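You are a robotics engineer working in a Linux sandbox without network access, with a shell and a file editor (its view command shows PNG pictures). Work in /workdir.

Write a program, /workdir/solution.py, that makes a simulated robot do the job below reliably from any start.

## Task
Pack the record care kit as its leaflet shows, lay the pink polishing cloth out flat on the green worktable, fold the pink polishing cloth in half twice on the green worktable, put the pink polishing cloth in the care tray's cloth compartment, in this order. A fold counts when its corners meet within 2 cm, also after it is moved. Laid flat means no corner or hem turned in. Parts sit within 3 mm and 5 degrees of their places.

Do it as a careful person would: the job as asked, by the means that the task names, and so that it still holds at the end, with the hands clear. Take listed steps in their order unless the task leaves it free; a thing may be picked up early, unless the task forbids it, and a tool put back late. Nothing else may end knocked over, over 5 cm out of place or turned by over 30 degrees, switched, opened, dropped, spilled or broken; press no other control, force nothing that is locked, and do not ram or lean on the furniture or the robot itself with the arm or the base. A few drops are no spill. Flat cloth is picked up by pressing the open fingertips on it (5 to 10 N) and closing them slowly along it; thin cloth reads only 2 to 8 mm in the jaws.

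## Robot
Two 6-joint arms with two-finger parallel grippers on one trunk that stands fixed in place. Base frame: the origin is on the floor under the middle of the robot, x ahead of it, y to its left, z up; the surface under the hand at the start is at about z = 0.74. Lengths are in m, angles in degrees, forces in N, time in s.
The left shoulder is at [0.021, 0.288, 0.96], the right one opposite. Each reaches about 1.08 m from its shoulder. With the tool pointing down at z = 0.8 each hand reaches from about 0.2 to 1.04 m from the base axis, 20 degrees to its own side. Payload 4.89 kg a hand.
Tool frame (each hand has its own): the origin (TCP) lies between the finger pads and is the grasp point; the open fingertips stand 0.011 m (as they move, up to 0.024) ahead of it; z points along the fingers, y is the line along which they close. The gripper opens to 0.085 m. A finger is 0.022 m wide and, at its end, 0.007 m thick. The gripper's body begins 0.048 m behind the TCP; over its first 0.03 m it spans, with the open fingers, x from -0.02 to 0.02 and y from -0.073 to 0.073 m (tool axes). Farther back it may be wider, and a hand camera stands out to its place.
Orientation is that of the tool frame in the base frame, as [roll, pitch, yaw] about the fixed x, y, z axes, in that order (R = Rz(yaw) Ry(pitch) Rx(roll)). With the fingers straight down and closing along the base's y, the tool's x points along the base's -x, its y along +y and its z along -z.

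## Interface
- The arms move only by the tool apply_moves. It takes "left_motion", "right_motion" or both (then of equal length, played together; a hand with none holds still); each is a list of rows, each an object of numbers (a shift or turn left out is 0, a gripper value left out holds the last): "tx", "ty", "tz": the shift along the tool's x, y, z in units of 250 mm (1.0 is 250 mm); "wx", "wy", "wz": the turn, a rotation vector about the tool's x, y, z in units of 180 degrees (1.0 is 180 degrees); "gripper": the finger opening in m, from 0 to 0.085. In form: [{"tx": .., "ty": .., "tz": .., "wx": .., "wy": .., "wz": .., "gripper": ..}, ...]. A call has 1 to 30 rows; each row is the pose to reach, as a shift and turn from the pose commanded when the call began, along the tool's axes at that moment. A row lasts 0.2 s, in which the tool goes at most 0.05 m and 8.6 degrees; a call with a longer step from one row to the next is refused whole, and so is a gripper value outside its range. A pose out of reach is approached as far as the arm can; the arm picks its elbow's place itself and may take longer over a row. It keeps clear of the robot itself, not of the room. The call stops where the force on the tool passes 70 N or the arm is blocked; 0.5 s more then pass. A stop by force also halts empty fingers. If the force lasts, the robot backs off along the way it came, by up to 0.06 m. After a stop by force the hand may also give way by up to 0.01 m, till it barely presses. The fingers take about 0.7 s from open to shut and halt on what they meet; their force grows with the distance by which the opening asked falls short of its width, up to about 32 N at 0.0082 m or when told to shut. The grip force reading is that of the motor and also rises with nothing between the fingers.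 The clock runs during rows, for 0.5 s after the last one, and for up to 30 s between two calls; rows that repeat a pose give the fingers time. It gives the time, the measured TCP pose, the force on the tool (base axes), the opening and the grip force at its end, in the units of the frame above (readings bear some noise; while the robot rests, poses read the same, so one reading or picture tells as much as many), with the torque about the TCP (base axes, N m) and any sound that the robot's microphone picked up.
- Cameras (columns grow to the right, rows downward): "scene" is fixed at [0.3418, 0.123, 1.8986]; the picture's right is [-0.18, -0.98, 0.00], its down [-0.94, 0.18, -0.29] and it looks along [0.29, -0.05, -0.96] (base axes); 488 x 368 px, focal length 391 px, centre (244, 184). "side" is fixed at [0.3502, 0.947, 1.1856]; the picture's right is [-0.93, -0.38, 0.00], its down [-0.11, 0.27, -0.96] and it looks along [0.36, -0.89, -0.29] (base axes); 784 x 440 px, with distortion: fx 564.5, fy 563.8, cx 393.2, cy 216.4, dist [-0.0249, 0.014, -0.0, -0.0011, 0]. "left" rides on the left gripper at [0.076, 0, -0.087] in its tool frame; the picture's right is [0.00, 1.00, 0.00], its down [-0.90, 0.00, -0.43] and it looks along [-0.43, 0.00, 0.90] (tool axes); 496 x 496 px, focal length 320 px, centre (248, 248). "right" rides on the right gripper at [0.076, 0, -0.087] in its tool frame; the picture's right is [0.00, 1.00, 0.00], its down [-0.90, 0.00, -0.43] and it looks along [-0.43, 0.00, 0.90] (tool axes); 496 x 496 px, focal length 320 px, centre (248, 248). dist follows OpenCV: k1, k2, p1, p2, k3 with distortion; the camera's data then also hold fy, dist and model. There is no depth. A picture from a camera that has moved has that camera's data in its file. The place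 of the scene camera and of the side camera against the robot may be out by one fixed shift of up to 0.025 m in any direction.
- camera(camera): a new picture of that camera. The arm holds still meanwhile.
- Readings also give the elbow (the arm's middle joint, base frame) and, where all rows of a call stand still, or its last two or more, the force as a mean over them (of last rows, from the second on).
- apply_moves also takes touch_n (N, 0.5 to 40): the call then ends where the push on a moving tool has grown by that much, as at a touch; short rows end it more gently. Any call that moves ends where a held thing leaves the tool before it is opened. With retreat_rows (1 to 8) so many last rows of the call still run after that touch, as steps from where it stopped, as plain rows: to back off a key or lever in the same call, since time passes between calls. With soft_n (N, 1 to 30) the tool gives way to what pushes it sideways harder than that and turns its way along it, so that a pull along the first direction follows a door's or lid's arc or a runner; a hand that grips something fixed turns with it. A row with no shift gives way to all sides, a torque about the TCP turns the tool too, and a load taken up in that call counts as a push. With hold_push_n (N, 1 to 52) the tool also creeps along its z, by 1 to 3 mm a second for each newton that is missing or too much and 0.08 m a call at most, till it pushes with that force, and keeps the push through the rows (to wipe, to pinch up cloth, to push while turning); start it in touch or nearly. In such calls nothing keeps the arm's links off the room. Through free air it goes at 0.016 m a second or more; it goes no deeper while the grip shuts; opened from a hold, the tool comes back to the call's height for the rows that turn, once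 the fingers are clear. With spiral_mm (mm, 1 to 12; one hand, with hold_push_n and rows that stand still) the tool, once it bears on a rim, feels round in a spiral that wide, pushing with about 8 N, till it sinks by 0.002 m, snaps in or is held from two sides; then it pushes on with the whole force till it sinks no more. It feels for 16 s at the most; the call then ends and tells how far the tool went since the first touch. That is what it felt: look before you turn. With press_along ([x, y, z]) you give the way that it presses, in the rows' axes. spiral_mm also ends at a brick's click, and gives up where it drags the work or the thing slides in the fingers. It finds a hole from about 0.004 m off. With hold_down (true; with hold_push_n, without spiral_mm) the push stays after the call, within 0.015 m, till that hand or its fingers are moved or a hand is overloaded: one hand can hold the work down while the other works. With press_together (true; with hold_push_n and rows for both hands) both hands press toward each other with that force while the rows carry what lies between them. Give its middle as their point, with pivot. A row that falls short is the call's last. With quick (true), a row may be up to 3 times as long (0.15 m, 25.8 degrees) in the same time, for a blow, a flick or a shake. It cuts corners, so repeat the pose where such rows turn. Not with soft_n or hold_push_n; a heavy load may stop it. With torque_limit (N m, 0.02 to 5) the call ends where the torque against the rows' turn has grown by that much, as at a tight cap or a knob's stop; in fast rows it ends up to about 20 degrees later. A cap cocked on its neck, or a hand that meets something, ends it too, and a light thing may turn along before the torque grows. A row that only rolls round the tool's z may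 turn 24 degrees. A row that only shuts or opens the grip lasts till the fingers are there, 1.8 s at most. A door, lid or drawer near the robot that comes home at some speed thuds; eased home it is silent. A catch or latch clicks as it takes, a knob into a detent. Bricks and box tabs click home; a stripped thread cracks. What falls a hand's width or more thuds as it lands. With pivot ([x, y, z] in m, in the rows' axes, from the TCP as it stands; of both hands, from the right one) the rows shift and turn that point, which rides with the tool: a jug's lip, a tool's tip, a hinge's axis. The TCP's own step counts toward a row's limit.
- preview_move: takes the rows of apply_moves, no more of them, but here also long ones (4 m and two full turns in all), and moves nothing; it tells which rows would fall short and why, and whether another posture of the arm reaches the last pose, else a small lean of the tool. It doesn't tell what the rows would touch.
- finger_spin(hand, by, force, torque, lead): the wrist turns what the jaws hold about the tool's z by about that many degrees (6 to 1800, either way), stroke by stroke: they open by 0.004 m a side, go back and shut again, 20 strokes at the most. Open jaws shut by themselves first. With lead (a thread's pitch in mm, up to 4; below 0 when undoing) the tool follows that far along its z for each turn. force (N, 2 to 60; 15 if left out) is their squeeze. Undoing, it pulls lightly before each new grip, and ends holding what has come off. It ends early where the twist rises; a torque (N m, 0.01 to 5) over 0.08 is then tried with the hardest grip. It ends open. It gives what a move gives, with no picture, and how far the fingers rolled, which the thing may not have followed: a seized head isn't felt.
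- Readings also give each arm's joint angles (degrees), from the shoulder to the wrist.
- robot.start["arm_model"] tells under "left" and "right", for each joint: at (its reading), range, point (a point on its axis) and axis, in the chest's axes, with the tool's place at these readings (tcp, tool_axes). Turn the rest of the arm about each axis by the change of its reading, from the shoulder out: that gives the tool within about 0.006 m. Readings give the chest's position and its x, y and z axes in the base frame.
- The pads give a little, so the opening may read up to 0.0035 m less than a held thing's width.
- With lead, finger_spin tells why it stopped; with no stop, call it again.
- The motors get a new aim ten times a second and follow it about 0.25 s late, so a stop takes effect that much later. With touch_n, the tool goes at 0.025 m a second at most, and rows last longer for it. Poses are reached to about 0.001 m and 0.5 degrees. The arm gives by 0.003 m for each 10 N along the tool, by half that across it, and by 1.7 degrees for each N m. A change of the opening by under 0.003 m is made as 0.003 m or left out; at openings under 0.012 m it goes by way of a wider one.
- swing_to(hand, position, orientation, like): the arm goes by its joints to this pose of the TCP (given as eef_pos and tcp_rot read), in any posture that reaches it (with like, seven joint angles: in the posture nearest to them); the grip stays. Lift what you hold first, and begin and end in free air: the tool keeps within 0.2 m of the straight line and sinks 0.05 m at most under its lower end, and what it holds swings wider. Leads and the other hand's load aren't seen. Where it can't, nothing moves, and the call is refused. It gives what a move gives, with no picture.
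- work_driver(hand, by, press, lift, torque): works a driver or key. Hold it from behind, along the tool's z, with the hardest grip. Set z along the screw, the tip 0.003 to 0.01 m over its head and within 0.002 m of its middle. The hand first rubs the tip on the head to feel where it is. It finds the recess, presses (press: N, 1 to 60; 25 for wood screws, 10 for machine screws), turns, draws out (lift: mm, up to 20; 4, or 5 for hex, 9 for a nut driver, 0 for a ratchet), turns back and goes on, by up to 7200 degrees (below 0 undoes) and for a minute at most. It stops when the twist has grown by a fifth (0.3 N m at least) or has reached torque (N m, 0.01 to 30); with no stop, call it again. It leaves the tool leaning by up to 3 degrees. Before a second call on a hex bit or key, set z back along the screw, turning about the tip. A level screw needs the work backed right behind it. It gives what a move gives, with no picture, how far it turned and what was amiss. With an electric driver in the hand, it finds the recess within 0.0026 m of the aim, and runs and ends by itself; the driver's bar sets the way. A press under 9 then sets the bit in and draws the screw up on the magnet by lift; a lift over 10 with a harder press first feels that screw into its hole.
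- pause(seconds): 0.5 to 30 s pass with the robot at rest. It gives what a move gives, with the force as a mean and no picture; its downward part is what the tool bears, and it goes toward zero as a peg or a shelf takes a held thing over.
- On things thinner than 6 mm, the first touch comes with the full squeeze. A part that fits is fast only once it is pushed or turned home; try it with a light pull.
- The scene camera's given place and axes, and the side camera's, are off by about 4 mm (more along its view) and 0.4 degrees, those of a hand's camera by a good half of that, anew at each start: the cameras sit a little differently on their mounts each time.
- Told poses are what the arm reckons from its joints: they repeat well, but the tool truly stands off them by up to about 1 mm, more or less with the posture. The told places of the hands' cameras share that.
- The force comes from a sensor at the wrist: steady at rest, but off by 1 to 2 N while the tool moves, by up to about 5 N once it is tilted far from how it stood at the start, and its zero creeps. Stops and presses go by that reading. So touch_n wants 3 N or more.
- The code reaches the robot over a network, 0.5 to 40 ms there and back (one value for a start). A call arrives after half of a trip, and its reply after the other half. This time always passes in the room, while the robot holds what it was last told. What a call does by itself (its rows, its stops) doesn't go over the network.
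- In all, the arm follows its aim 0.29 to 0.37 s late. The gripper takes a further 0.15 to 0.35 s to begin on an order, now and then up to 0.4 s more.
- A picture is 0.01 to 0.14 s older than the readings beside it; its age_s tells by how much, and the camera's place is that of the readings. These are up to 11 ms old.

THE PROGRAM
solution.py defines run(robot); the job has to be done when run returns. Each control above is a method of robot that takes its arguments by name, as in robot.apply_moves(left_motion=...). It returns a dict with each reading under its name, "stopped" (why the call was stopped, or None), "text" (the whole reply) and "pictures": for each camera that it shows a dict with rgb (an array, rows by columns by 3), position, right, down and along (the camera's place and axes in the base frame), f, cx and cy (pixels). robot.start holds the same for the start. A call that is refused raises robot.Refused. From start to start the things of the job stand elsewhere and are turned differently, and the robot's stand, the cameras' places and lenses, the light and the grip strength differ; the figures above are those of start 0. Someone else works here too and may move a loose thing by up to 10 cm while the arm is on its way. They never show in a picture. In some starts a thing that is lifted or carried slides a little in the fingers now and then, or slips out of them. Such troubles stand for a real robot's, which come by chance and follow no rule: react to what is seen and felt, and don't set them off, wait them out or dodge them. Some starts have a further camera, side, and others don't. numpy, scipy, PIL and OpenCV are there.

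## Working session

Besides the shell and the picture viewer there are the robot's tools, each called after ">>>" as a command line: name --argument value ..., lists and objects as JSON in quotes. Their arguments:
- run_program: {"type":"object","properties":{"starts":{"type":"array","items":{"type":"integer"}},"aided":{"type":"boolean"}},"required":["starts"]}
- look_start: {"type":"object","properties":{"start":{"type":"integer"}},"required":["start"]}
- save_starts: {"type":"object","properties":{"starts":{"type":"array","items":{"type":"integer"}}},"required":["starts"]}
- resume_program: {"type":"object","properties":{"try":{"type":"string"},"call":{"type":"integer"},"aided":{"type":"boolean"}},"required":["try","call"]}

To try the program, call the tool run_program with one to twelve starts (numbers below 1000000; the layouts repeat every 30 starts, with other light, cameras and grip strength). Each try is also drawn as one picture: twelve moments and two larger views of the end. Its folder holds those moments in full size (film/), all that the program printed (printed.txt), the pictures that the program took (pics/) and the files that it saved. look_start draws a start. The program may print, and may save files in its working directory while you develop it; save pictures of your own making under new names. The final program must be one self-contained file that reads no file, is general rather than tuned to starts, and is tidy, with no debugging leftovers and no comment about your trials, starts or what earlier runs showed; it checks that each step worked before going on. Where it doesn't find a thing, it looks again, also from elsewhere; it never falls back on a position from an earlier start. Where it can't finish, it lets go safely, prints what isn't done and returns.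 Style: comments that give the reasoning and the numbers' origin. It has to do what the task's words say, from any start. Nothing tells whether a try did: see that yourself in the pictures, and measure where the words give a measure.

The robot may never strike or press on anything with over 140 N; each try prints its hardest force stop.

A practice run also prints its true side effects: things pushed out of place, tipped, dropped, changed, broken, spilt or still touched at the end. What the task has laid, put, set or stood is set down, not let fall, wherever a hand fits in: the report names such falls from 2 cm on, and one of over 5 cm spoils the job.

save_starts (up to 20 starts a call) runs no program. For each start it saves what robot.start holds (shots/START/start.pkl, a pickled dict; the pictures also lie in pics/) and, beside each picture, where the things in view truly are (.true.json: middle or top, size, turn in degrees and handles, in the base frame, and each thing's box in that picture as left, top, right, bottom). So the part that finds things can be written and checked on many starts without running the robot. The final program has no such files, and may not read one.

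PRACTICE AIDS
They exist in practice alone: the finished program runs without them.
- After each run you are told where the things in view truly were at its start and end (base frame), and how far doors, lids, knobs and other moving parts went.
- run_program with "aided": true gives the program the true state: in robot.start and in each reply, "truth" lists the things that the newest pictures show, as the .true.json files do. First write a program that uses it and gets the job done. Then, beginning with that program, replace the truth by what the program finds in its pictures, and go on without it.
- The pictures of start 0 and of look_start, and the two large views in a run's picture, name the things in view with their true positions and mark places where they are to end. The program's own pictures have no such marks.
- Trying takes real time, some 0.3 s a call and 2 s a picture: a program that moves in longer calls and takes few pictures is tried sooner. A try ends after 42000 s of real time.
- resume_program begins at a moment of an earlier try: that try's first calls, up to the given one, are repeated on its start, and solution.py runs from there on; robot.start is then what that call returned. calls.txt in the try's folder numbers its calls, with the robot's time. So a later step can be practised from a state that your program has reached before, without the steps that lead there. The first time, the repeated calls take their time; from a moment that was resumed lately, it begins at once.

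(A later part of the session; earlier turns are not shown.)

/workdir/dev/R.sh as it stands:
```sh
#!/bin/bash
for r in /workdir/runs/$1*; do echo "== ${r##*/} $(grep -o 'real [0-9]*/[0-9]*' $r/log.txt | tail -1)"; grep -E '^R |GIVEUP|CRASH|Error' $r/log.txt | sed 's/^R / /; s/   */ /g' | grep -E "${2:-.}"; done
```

```bash
cd /workdir && cat src/68_stow.py src/90_run.py src/00_head.py src/10_arms.py
```

```text
# ------------------------------------------------------------------------------------------------
# Stowing the cloth
# ------------------------------------------------------------------------------------------------

EDGE_PINCH = (0.006, 0.040)             # depth and opening; a bigger bite draws the top layer off the others
STOW_REACH = 0.043                      # the held place ends this far beyond the compartment's middle
RUN_UP = 0.17                           # from this far before that middle the cloth is drawn straight in
# The fingertips' way from the compartment's middle, and their height.
OVER_THE_RIM = ((-0.15, TRAY_TOP + 0.022), (-0.10, TRAY_TOP + 0.029), (-0.03, TRAY_TOP + 0.022),
                (0.015, TRAY_TOP), (STOW_REACH, POCKET_FLOOR + 0.006))
FOLD_TRIES = 8


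class Stower(Folder):
    """Draws the folded cloth into the tray."""

    @property
    def bay(self):
        return apply(self.bench.tray, [CLOTH_BAY[0], 0, 0])[:2]

    def find_tray(self):
        self.bench.track_tray([self.view_of(self.bench.tray[:2, 3], 0.36)])

    def way_in(self):
        """Points on the table that the cloth is drawn past, and the way along which it then enters the tray."""
        to_foam = unit(self.bench.tray[:2, 3] - self.bay)
        if to_foam @ LEFT < 0:
            return [self.bay - RUN_UP * to_foam], to_foam
        # The compartment is at the tray's other end. The cloth goes along behind the tray, and a little
        # too far, since what trails cuts the corner.
        way = left_of(to_foam)
        return [self.bay - (RUN_UP + 0.02) * way + ahead * to_foam for ahead in (0.46, -0.24)], way

    def plan_stowing(self, edge, out, way):
        """A hand that can take the cloth at this edge and end in the compartment, its pinch and its yaw."""
        turn, end = wrap(bearing(way) - bearing(out)), self.bay + STOW_REACH * way
        for hand in ("right", "left"):
            for yaw in self.yaws_for(hand, edge, bearing(out) + 90, end, turn):
                # The hand leans so that one finger stands on the table and the other on the four layers.
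                pinches = self.pinches(hand, yaw, [(edge - EDGE_PINCH[0] * out, EDGE_PINCH[1])], 5 * out)
                released = with_tip(level(end + 0.012 * way, POCKET_FLOOR + 0.006), yaw + turn)
                if pinches and self.is_clear(hand, released, 0.030):
                    return hand, pinches, yaw
        raise GiveUp("no hand gets from the folded cloth to its compartment")

    def stow(self, cloth):
        """Take the folded cloth by its second fold, which wraps all its layers, and draw it over the rim.

        Its loose corners stay on the ground, one on the other; hanging free they would part.
        """
        out = cloth.axis(-AHEAD)
        points, way = self.way_in()
        hand, pinches, yaw = self.plan_stowing(cloth.edge(out), out, way)
        if self.take(drift=-out, **{hand: pinches}):
            held = self.tip(hand)[:2]
            legs = list(zip([held] + points, points))
            turns = [np.clip(wrap(bearing(goal - start) - bearing(out)), -60, 120) for start, goal in legs]
            # It is first turned on the spot, so that it is never pushed.
            radius = dist(held, cloth.middle)
            path = [self.reaching(hand, level(held + radius * (toward(bearing(out) + turn) - out), TABLE_Z + 0.02),
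                                  yaw + turn) for turn in np.linspace(0, turns[0], 5)[1:]]
            legs[0] = tip_of(path[-1])[:2], points[0]
            path += [self.reaching(hand, level(start + share * (goal - start), TABLE_Z + 0.035), yaw + turn)
                     for (start, goal), turn in zip(legs, turns) for share in (0.3, 0.7)]
            yaw += wrap(bearing(way) - bearing(out))
            path += [self.reaching(hand, level(self.bay + run * way, z), yaw) for run, z in OVER_THE_RIM]
            if (self.arms.move(step=0.022, **{hand: path[:-3]})
                    and self.arms.move(step=0.018, settle=1, **{hand: path[-3:]})):
                # The hand moves on as it opens, so that the rear finger doesn't push the upper layer back.
                self.arms.play({hand: [shifted(self.arms.aim[hand], level(run * way))
                                       for run in (0, 0.004, 0.008, 0.012, 0.012)]},
                               {hand: [0.016, 0.023, 0.030, None, None]})
                self.place = self.bay
        self.let_go(hand)

    def put_away(self, cloth, slack):
        """Stow the folded cloth, and tell whether it then lies in its compartment, still folded."""
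        for _ in range(3):
            self.find_tray()
            self.stow(cloth)
            cloth = self.see((0.30, 0.40), POCKET_FLOOR + 0.004)
            if self.ground_at(cloth.middle) > TABLE_Z:
                break
            cloth = self.see((0.34, 0.42), TABLE_Z + 0.004)
            if not lies_folded(cloth, CLOTH_SIDE / 2, 0.015 + slack):
                return False
        self.find_tray()
        points = apply(inverse(self.bench.tray), np.insert(cloth.points, 2, 0, axis=1)) - [CLOTH_BAY[0], 0, 0]
        # Laying it down leaves a wave or two in it, so its outline is less even than on the table.
        excess = cloth.spans() - CLOTH_SIDE / 2
        return outside(CLOTH_BAY[1], points).max() < 0.002 and excess.min() > -0.020 and excess.max() < 0.016 + slack

    def finish(self):
        """Lay flat, fold and stow; whatever goes amiss on the way, the cloth is laid flat again."""
        self.survey()
        for attempt in range(FOLD_TRIES):
            # Handling stretches the cloth and leaves creases in it, so later tries are allowed a little more.
            slack = 0.0005 * attempt
            cloth = self.fold(self.lay_flat(), slack)
            if cloth and self.put_away(cloth, slack):
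                return
        raise GiveUp("the cloth does not lie neatly folded in its compartment")


# ------------------------------------------------------------------------------------------------
# The job
# ------------------------------------------------------------------------------------------------

def stand_clear(packer, folder):
    """Set down whatever is held, and take both hands up."""
    if packer.part is not None and packer.holding():
        try:
            packer.set_down()
        except GiveUp:
            # With no free place for it, the part goes down where the hand is.
            packer.arms.move(right=at_height(packer.arms.aim["right"], TABLE_Z), step=0.005, options={"touch_n": 4})
            packer.let_go(packer.width + RELEASE)
    holding = [hand for hand in HANDS if folder.holds(hand)]
    if holding and folder.bare is not None:
        folder.let_go(*holding)
    folder.rise()


def run(robot):
    bench = Bench(robot)
    packer, folder = Packer(bench), Stower(bench)
    undone = ["packing the kit", "laying the cloth flat, folding it and stowing it"]
    try:
        bench.take_stock()
        packer.pack_all()
        undone.pop(0)
        folder.finish()
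        undone = ["the last check of the kit"]
        packer.pack_all()
        print("The kit is packed, and the cloth lies folded twice in its compartment.")
    except (GiveUp, robot.Refused) as trouble:
        print(f"Stopped, because {trouble}. Not done: {'; '.join(undone)}.")
    stand_clear(packer, folder)
"""Pack the record care kit, lay the polishing cloth flat, fold it twice and stow it.

Lengths are in metres and angles in degrees; poses are 4 x 4 matrices in the base frame.
"""
import collections
import copy
import functools
import itertools

import cv2
import numpy as np
from scipy import ndimage, optimize
from scipy.spatial.transform import Rotation

HANDS = ("left", "right")
OTHER = {"left": "right", "right": "left"}
UP = np.array([0.0, 0.0, 1.0])


class GiveUp(Exception):
    """A step cannot be finished; the message says what is left undone."""


# ------------------------------------------------------------------------------------------------
# Geometry
# ------------------------------------------------------------------------------------------------

def unit(vector):
    vector = np.asarray(vector, float)
    return vector / np.maximum(np.linalg.norm(vector, axis=-1, keepdims=True), 1e-12)


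def dist(a, b):
    return np.linalg.norm(np.asarray(a) - np.asarray(b), axis=-1)


def wrap(angle, period=360.0):
    return (angle + period / 2) % period - period / 2


def bearing(vector):
    return np.degrees(np.arctan2(vector[1], vector[0]))


def toward(angle):
    """The level unit vector with that bearing, as (x, y)."""
    return np.array([np.cos(np.radians(angle)), np.sin(np.radians(angle))])


def spin(axis, angle):
    return Rotation.from_rotvec(unit(axis) * np.radians(angle)).as_matrix()


def angle_between(a, b):
    return np.degrees(np.arccos(np.clip(unit(a) @ unit(b), -1.0, 1.0)))


def swing(a, b):
    """The smallest rotation that takes direction a to direction b."""
    axis = np.cross(a, b)
    return spin(axis if np.linalg.norm(axis) > 1e-9 else [1, 0, 0], angle_between(a, b))


def pose(position, rotation=np.eye(3)):
    result = np.eye(4)
    result[:3, :3], result[:3, 3] = rotation, position
    return result


def shifted(frame, shift):
    return pose(frame[:3, 3] + shift, frame[:3, :3])


def at_height(frame, z):
    return pose([*frame[:2, 3], z], frame[:3, :3])


def apply(frame, points):
    return np.asarray(points) @ frame[:3, :3].T + frame[:3, 3]


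def inverse(frame):
    return pose(-frame[:3, :3].T @ frame[:3, 3], frame[:3, :3].T)


def nudged(frame, change):
    """The frame shifted by change[:3] and turned about its own origin by the vector change[3:]."""
    return pose(frame[:3, 3] + change[:3], Rotation.from_rotvec(change[3:]).as_matrix() @ frame[:3, :3])


def turn_between(a, b):
    return np.degrees(Rotation.from_matrix(a[:3, :3].T @ b[:3, :3]).magnitude())


# ------------------------------------------------------------------------------------------------
# Arms
# ------------------------------------------------------------------------------------------------

DOWN = np.diag([-1.0, 1.0, -1.0])   # fingers down, closing along y, camera on the robot's side
WIDE_OPEN = 0.085
# Lengths read off arm_model. The wrist lies beside the plane of upper arm and forearm.
SHOULDER_Z, ARM_LENGTH, WRIST_OFFSET, WRIST_LINK, WRIST_TO_TCP = 0.96, 0.425 + 0.392, 0.133, 0.100, 0.242
WRIST_RANGE = 168.0                 # the last joint has +-175 degrees
FULL_STRETCH = 0.98                 # beyond this the elbow is so straight that moves fall short


def tool(position, yaw=0.0, lean=(0.0, 0.0)):
    """Fingers down, turned by yaw; lean is a level vector (degrees long) that the body tips toward."""
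    return pose(position, spin([-lean[1], lean[0], 0], np.hypot(*lean)) @ spin(UP, yaw) @ DOWN)


def fingertip(opening):
    """How far the fingertips stand ahead of the TCP: 11 mm open, 24 mm shut, on a 57 mm link's arc."""
    link = 0.05715
    return 0.024 - link * (0.9957 - np.sqrt(1 - ((opening / 2 - 0.0053) / link) ** 2))


class Arms:
    """Moves the hands through base-frame poses. Rows count from the last commanded pose, so that is kept."""

    def __init__(self, robot):
        self.robot = robot
        self.reply = robot.start
        self.axis = {hand: np.array(robot.start["arm_model"][hand]["point"][0][:2]) for hand in HANDS}
        self.aim = {hand: self.pose(hand) for hand in HANDS}

    def pose(self, hand):
        rotation = Rotation.from_euler("xyz", self.reply[hand + "_tcp_rot"], degrees=True)
        return pose(self.reply[hand + "_eef_pos"], rotation.as_matrix())

    def gap(self, hand):
        return self.reply[hand + "_finger_gap"]

    def force(self, hand):
        return np.array(self.reply[hand + "_ft_force"])

    def slack_yaw(self, hand, position):
        """The yaw at which the wrist's last joint is in the middle of its range there."""
        reach = np.asarray(position)[:2] - self.axis[hand]
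        beside = np.degrees(np.arcsin(min(WRIST_OFFSET / np.linalg.norm(reach), 0.9)))
        return bearing(reach) + (beside if hand == "left" else -beside)

    def stretch(self, hand, frame):
        """The share of their joint length that upper arm and forearm have to span for this tool pose."""
        wrist = apply(frame, [0, 0, -WRIST_TO_TCP])
        radius = np.sqrt(max(dist(wrist[:2], self.axis[hand]) ** 2 - WRIST_OFFSET ** 2, 0))
        # The link before the wrist lies in the arm's plane, square to the tool.
        link = WRIST_LINK * unit([-frame[2, 2], frame[:2, 2] @ toward(self.slack_yaw(hand, wrist))])
        return dist([radius, wrist[2] - SHOULDER_Z], link) / ARM_LENGTH

    def split(self, hand, frame):
        """A tool pose's lean (a rotation vector) and its yaw, unwrapped into the wrist's range."""
        lean = swing(UP, -frame[:3, 2])
        middle = self.slack_yaw(hand, frame[:3, 3])
        yaw = bearing(-(lean.T @ frame[:3, 0]))
        return Rotation.from_matrix(lean).as_rotvec(), middle + wrap(yaw - middle)

    def wrist_allows(self, hand, frame):
        return abs(self.split(hand, frame)[1] - self.slack_yaw(hand, frame[:3, 3])) < WRIST_RANGE

    def rows_needed(self, hand, start, goal, step, turn):
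        (lean_a, yaw_a), (lean_b, yaw_b) = self.split(hand, start), self.split(hand, goal)
        sweep = np.degrees(dist(lean_a, lean_b)), abs(yaw_b - yaw_a)
        angle = np.hypot(*sweep) + 0.4 * min(sweep)
        return max(1, int(np.ceil(max(dist(start[:3, 3], goal[:3, 3]) / step, angle / turn))))

    def line(self, hand, start, goal, count):
        """Poses on the straight way to the goal; the yaw goes round the way that the wrist can."""
        (lean_a, yaw_a), (lean_b, yaw_b) = self.split(hand, start), self.split(hand, goal)
        return [pose(start[:3, 3] + s * (goal[:3, 3] - start[:3, 3]),
                     Rotation.from_rotvec(lean_a + s * (lean_b - lean_a)).as_matrix()
                     @ spin(UP, yaw_a + s * (yaw_b - yaw_a)) @ DOWN)
                for s in np.arange(1, count + 1) / count]

    def route(self, goals, step=0.048, turn=8.2):
        """For each hand, poses through its list of goals; both hands reach each goal together."""
        goals = {hand: way if isinstance(way, list) else [way] for hand, way in goals.items()}
        tracks = {hand: [self.aim[hand]] for hand in goals}
        for leg in zip(*goals.values()):
            count = max(self.rows_needed(hand, tracks[hand][-1], goal, step, turn)
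                        for hand, goal in zip(goals, leg))
            for hand, goal in zip(goals, leg):
                tracks[hand] += self.line(hand, tracks[hand][-1], goal, count)
        return {hand: track[1:] for hand, track in tracks.items()}

    def rows(self, hand, track, openings=None):
        rows = []
        for index, frame in enumerate(track):
            change = inverse(self.aim[hand]) @ frame
            values = [*change[:3, 3] / 0.25, *Rotation.from_matrix(change[:3, :3]).as_rotvec() / np.pi]
            rows.append(dict(zip(("tx", "ty", "tz", "wx", "wy", "wz"), map(float, values))))
            if openings is not None and openings[index] is not None:
                rows[-1]["gripper"] = float(np.clip(openings[index], 0.0, WIDE_OPEN))
        return rows

    def play(self, tracks, grip=None, sprung=False, **options):
        """Run the tracks, a pose a row, and tell whether they were run to their end.

        grip gives a hand's opening: one value for all rows, or a list with one for each.
        With sprung the hands are meant to bear on something, and stay short of their poses.
        """
        count = len(next(iter(tracks.values())))
        openings = {hand: value if isinstance(value, list) else [value] * count
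                    for hand, value in (grip or {}).items()}
        for first in range(0, count, 30):
            chunk = slice(first, first + 30)
            motions = {hand + "_motion": self.rows(hand, track[chunk], openings.get(hand, [None] * count)[chunk])
                       for hand, track in tracks.items()}
            self.reply = self.robot.apply_moves(**motions, **options)
            goals = {hand: track[chunk][-1] for hand, track in tracks.items()}
            if sprung and not self.reply["stopped"]:
                self.aim.update(goals)
                continue
            # A row that falls short ends the call without notice, so the poses are compared.
            arrived = not self.reply["stopped"] and all(
                dist(self.pose(hand)[:3, 3], goal[:3, 3]) < 0.006 and turn_between(self.pose(hand), goal) < 3
                for hand, goal in goals.items())
            # The commanded pose is never told. Readings scatter round it by 0.5 mm, so after a plain
            # move it is put halfway between goal and reading, and errors die away instead of adding up.
            for hand, goal in goals.items():
                plain = arrived and "hold_push_n" not in options
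                self.aim[hand] = self.line(hand, goal, self.pose(hand), 2)[0] if plain else self.pose(hand)
            if not arrived:
                return False
        return True

    def move(self, grip=None, step=0.048, turn=8.2, settle=0, options=None, **goals):
        """Straight moves through the given poses (left=..., right=...), then `settle` rows at rest."""
        tracks = {hand: track + track[-1:] * settle for hand, track in self.route(goals, step, turn).items()}
        return self.play(tracks, grip, **(options or {}))

    def travel(self, grip=None, **goals):
        """A brisk move through free air, with a row at rest so that a picture can follow."""
        return self.move(grip, step=0.075, turn=20.0, settle=1, options={"quick": True}, **goals)

    def set_grip(self, **openings):
        return self.play({hand: [self.aim[hand]] for hand in openings}, openings)

    def can_reach(self, **goals):
        """Whether the hands would get through these poses, by the robot's own preview."""
        tracks = self.route(goals, step=0.25, turn=60.0)
        reply = self.robot.preview_move(**{hand + "_motion": self.rows(hand, track)
                                           for hand, track in tracks.items()})
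        return not any("fall short" in key for key in reply)
```

```bash
cd /workdir && dev/R.sh 075 'stowgrip|tray|put_away|raise|clamp' | grep -v '^==.*real 2/7' ; echo; dev/R.sh 073 'strip|quarter|stowgrip|tray|put_away'; cat dev/raw.py; cat dev/tv.py
```

```text
== 075_start840 real 2/804
== 075_start856 real 3/743
== 075_start862 real 1/826
 raise_arch [ 8. -12.] gap 3.6
 clamp_arch True 8.8
 stowgrip True 3.2
 tray v36 | al 7 8 2 lat 21 17 13 dz 1 -8 -8 top 46 | err 22 spans [134. 136.9] real 824
 put_away True
== 075_start870 real 2/838
== 075_start875 real 1/943
 raise_arch [ 0. -12.] gap 3.1
 clamp_arch True 4.7
 stowgrip True 2.5
 tray v39 | al 20 20 18 lat 36 35 25 dz -20 -22 -29 top 45 | err 46 spans [146.3 152.1] real 940
 put_away False
== 075_start880 real 1/1082
 raise_arch [ 7. -17.] gap 4.3
 clamp_arch True 4.0
== 075_start886 real 2/1142
 raise_arch [ 1. -13.] gap 3.2
 clamp_arch True 4.0
 stowgrip True 4.0
 tray v49 | al 3 6 -13 lat 23 22 16 dz 14 11 -7 top 44 | err 27 spans [141.5 142.2] real 1138
 put_away False
== 075_start892 real 1/1055
 raise_arch [ 5. -12.] gap 3.6
 clamp_arch True 5.3
 stowgrip True 3.2
 tray v45 | al 7 8 -1 lat 20 18 11 dz -2 -7 -7 top 38 | err 21 spans [133.1 138.4] real 1054
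 put_away True
== 075_start894 real 1/761
== 075_start898 real 2/890
 raise_arch [ 1. -13.] gap 3.2
 clamp_arch True 4.8
 stowgrip True 2.8
 tray v37 | al 28 27 22 lat -31 -30 -25 dz 4 0 0 top 36 | err 42 spans [147.7 151.4] real 885
 put_away False

== 073_start887 real 1/995
 strip True v36 far 1 -1 near 1 1 top 16 spans [131. 259.] real 700
 quarter True v41 | al 10 8 0 lat -6 -12 -9 dz -3 -7 -7 top 34 | err 16 spans [135.1 137. ] real 894
 stowgrip True 2.8
 tray v45 | al 1 6 3 lat 5 3 -3 dz -2 -5 -6 top 29 | err 9 spans [134.2 136.6] real 994
 put_away True
== 073_start900 real 2/963
== 073_start922 real 1/1063
 strip True v35 far -1 3 near -13 -2 top 16 spans [132. 263.] real 764
 quarter True v40 | al 6 11 -13 lat -1 -2 -2 dz 0 -2 -10 top 22 | err 25 spans [129.7 135.5] real 947
 stowgrip True 4.4
 tray v44 | al 2 3 6 lat 6 7 2 dz 0 -3 -6 top 33 | err 9 spans [137.4 138.7] real 1062
 put_away True
== 073_start930 real 1/924
== 073_start932 real 1/930
 strip True v34 far 2 -3 near 3 0 top 10 spans [131. 259.] real 598
 quarter True v39 | al 8 10 3 lat -3 -13 -11 dz 2 -6 -6 top 17 | err 17 spans [135.1 136.6] real 791
 stowgrip True 4.1
 tray v43 | al 1 7 4 lat 3 4 -2 dz -1 -10 -11 top 33 | err 13 spans [136.4 136.8] real 929
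 put_away True
== 073_start940 real 1/922
 strip True v31 far 1 1 near 3 -3 top 11 spans [134. 259.] real 613
 quarter True v36 | al 5 5 -2 lat -0 -11 -3 dz -1 -1 -5 top 17 | err 12 spans [134.8 136. ] real 798
 stowgrip True 4.7
 tray v40 | al -1 8 0 lat 5 3 -2 dz -2 -2 -6 top 32 | err 10 spans [135.3 137.9] real 921
 put_away True
== 073_start943 real 1/773
 strip True v27 far -8 -3 near 1 -2 top 12 spans [134. 262.] real 445
 quarter True v32 | al 2 1 -10 lat -7 -5 0 dz -1 -6 -7 top 21 | err 16 spans [131.9 134.3] real 650
 stowgrip True 4.6
 tray v36 | al 6 6 2 lat 0 -1 -6 dz -1 -8 -8 top 33 | err 10 spans [137.7 138.8] real 771
 put_away True
== 073_start946 real 2/918
== 073_start947 real 2/938
== 073_start952 real 2/933
== 073_start954 real 1/788
 strip True v28 far -7 -2 near -9 3 top 11 spans [134. 262.] real 466
 quarter True v33 | al 3 1 -22 lat -6 -1 -6 dz -5 -8 -10 top 20 | err 25 spans [131.4 134.7] real 679
 stowgrip True 4.3
 tray v37 | al 2 -2 -2 lat -0 -4 -11 dz -3 -4 -6 top 32 | err 13 spans [136.7 136.9] real 787
 put_away True
== 073_start976 real 2/926
"""raw.py cols RUN:n,n ... : raw pictures (CROP=x0,y0,x1,y1 SC=scale)"""
import sys,os; from util import *
ims=[];lab=[]; c=[int(x) for x in os.environ.get('CROP','0,0,784,496').split(',')]
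for a in sys.argv[2:]:
    run,ns=a.split(':')
    for n in ns.split(','):
        im=load(f'/workdir/runs/{run.replace("_","_start") if "start" not in run else run}/v{int(n):03d}.pkl')['pic']['rgb'][c[1]:c[3],c[0]:c[2]]
        s=float(os.environ.get('SC',1)); ims.append(cv2.resize(im,None,fx=s,fy=s,interpolation=cv2.INTER_CUBIC if s>1 else cv2.INTER_AREA)); lab.append(f'{run} v{n}')
sheet(ims,int(sys.argv[1]),labels=lab)
"""tv.py cols RUN:n ... : straightened top views (x up, y left) with the true corners marked"""
import sys,os; from util import *
ims=[];lab=[]
for a in sys.argv[2:]:
    run,ns=a.split(':')
    for n in ns.split(','):
        d=load(f'/workdir/runs/{run}/v{int(n):03d}.pkl'); p=d['pic']; im=p['rgb']
        L=open(f'/workdir/runs/{run}/log.txt').read().split('\n'); i=[k for k,l in enumerate(L) if f'pic v{int(n):03d}' in l][0]
        l=next(l for l in L[i:] if l.startswith('CLOTH')); C=np.array([[float(x) for x in w.split(',')] for w in l.split()[2:6]])/1000
        r,g,b=np.moveaxis(im.astype(float)+10,-1,0); m=(r>1.3*g)&(b>.95*g)&(r>1.15*b); m=cv2.morphologyEx(m.astype('u1'),cv2.MORPH_OPEN,np.ones((9,9))); y,x=np.nonzero(m)
        ray=p['along']+(np.median(x)-p['cx'])/p['f']*np.array(p['right'])+(np.median(y)-p['cy'])/p['f']*np.array(p['down']); z0=.745+.015*(C[:,2].min()>.012); c=p['position']+ray*(z0-p['position'][2])/ray[2]
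        S=float(os.environ.get('SPAN',.22)); u=(np.arange(390)-195)*S/390; P=np.dstack([c[0]-u[:,None]+0*u,c[1]-u[None]+0*u[:,None],np.full((390,390),z0)])-p['position']; z=P@p['along']
        o=cv2.remap(im,(p['cx']+p['f']*(P@p['right'])/z).astype('f4'),(p['cy']+p['f']*(P@p['down'])/z).astype('f4'),cv2.INTER_CUBIC); o=(255*np.clip((o/255.-.12)*1.45,0,1)).astype('u1').copy()
        for k,q in enumerate(C):
            xy=(int(195-(q[1]-c[1])*390/S),int(195-(q[0]-c[0])*390/S)); cv2.circle(o,xy,2,[(255,255,0),(0,255,255),(0,0,255),(0,0,0)][k],-1)
        ims.append(o); lab.append(f'{run[4:]} v{n}')
sheet(ims,int(sys.argv[1]),labels=lab)
```

```bash
cd /workdir && diff src_v072/60_outline.py src/60_outline.py; diff src_v072/64_flatten.py src/64_flatten.py | head -120; awk 'length>120{print FILENAME": "FNR": "length}' src/*.py
```

```text
121,122c121,122
<     def prong(self, near):
<         """What sticks out farthest across a heap's length, on the side that is nearer to that point."""
---
>     def heap_axes(self, near):
>         """A heap's directions: along its length to its thinner end, and across it to the side of that point."""
124,128c124,136
<         across = np.linalg.svd(self.points - middle, full_matrices=False)[2][1]
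<         across *= np.sign(across @ (near - middle))
<         tip = self.points[(self.points @ across).argmax()]
<         return min(self.corners() + [None], key=lambda corner: dist(corner.tip, tip) if corner else 0.02) \
<             or Corner(tip, across, 180, 0.0, 0.0)
---
>         along, across = np.linalg.svd(self.points - middle, full_matrices=False)[2]
> 
>         def width(end):
>             reach = self.points @ end
>             return np.ptp(self.points[reach > reach.max() - 0.06] @ across)
> 
>         return min((along, -along), key=width), across * np.sign(across @ (near - middle))
> 
>     def outermost(self, way):
>         """The pointed place that sticks out farthest that way, or a blunt one if there is none within 20 mm."""
>         tip = self.points[(self.points @ way).argmax()]
>         near = [corner for corner in self.corners() if dist(corner.tip, tip) < 0.02]
>         return min(near, key=lambda corner: dist(corner.tip, tip), default=Corner(tip, unit(way), 180, 0.0, 0.0))
7a8
> BLUNT = 104.5                         # a point that is blunter than this is a fold, and may have a corner under it
26c27
<     square = [corner.tip for corner in cloth.corners() if 60 < corner.angle < 110]
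---
>     square, quad = [corner.tip for corner in cloth.corners() if 60 < corner.angle < 110], cloth.quad()
28c29,30
<             and all(any(dist(tip, point) < 0.008 for tip in square) for point in cloth.quad()))
---
>             and np.ptp(dist(quad[:2], quad[2:])) < (1 - share) * CLOTH_SIDE + 0.001
>             and all(any(dist(tip, point) < 0.008 for tip in square) for point in quad))
122,130c124,140
<     def slack_way(self, cloth):
<         """The direction, toward the spot, of that middle line which ripples have shortened more."""
<         way = min(map(cloth.axis, (AHEAD, LEFT)), key=lambda out: (cloth.edge(out) - cloth.edge(-out)) @ out)
<         return way if way @ (self.spot - cloth.middle) > 0 else -way
< 
<     def trailing_way(self, cloth, way):
<         """That way or its opposite, whichever makes the least complete corner trail, so that it unrolls."""
<         worst = max(cloth.box(), key=lambda corner: dist(cloth.points, corner).min())
<         return way * np.sign(way @ (cloth.middle - worst))
---
>     def shortfall(self, cloth, way):
>         """By how much ripples and rolls have shortened the middle line that runs that way."""
>         out = cloth.axis(way)
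>         return CLOTH_SIDE - (cloth.edge(out) - cloth.edge(-out)) @ out
> 
>     def unroll(self, cloth, way):
>         """Drag the cloth that way or the opposite one, by its sounder hem, so that the other trails and unrolls."""
>         def soundness(out):
>             return sum(sorted(corner.chance for corner in cloth.corners() if (corner.tip - cloth.middle) @ out > 0)[-2:])
> 
>         out = max((way, -way), key=lambda out: soundness(out) + 0.1 * np.sign(out @ (self.spot - cloth.middle)))
>         self.smooth(cloth, out, 0.035 + np.clip(1.5 * self.shortfall(cloth, way), 0, 0.05))
> 
>     def fetch(self, cloth):
>         """Drag an open cloth back to the spot."""
>         out = cloth.axis(self.spot - cloth.middle)
>         self.smooth(cloth, out, max((self.spot - cloth.middle) @ out, 0.03))
197c207,209
<             corners, self.untouched = [cloth.prong(self.landing)] + corners, False
---
>             along, across = cloth.heap_axes(self.landing)
>             prong, tail = cloth.outermost(across), cloth.outermost(along + 0.6 * across)
>             corners, self.untouched = [prong if prong.angle < BLUNT else tail] + corners, False
214,215c226,227
<             if last == "spread" and share > 0.82 or last == "pull" and share > 0.88:
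<                 self.smooth(cloth, laid_toward if last == "spread" else self.slack_way(cloth))
---
>             if last == "spread" and share > 0.78:
>                 self.smooth(cloth, laid_toward)
219,220c231,234
<             if last == "smooth" and drags and share > 0.91:
<                 self.smooth(cloth, self.trailing_way(cloth, drags.pop(0)), 0.045)
---
>             if drags and share > (0.88 if last == "pull" else 0.8):
>                 drags.sort(key=lambda way: self.shortfall(cloth, way))
>                 self.unroll(cloth, drags.pop())
>                 last = "smooth"
228,229c242,247
<             plan = self.choose_spread(cloth, pulled) if misses < 2 and (pulled or share > 0.45) else None
<             if plan is None:
---
>             plan = self.choose_spread(cloth, pulled or share > 0.8) if misses < 2 and (pulled or share > 0.45) else None
>             drags = []
>             if plan is None and share > 0.8 and last != "shift":
>                 self.fetch(cloth)
>                 misses, last = 0, "shift"
>             elif plan is None:
231c249
<                 misses, last = 0, "pull"
---
>                 misses, last, drags = 0, "pull", [AHEAD, LEFT]
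src/30_shape.py: 115: 121
src/42_tray.py: 55: 123
src/42_tray.py: 60: 123
src/55_pack.py: 289: 124
src/62_hands.py: 230: 125
src/62_hands.py: 267: 123
src/62_hands.py: 273: 122
src/62_hands.py: 274: 132
src/64_flatten.py: 132: 121
```

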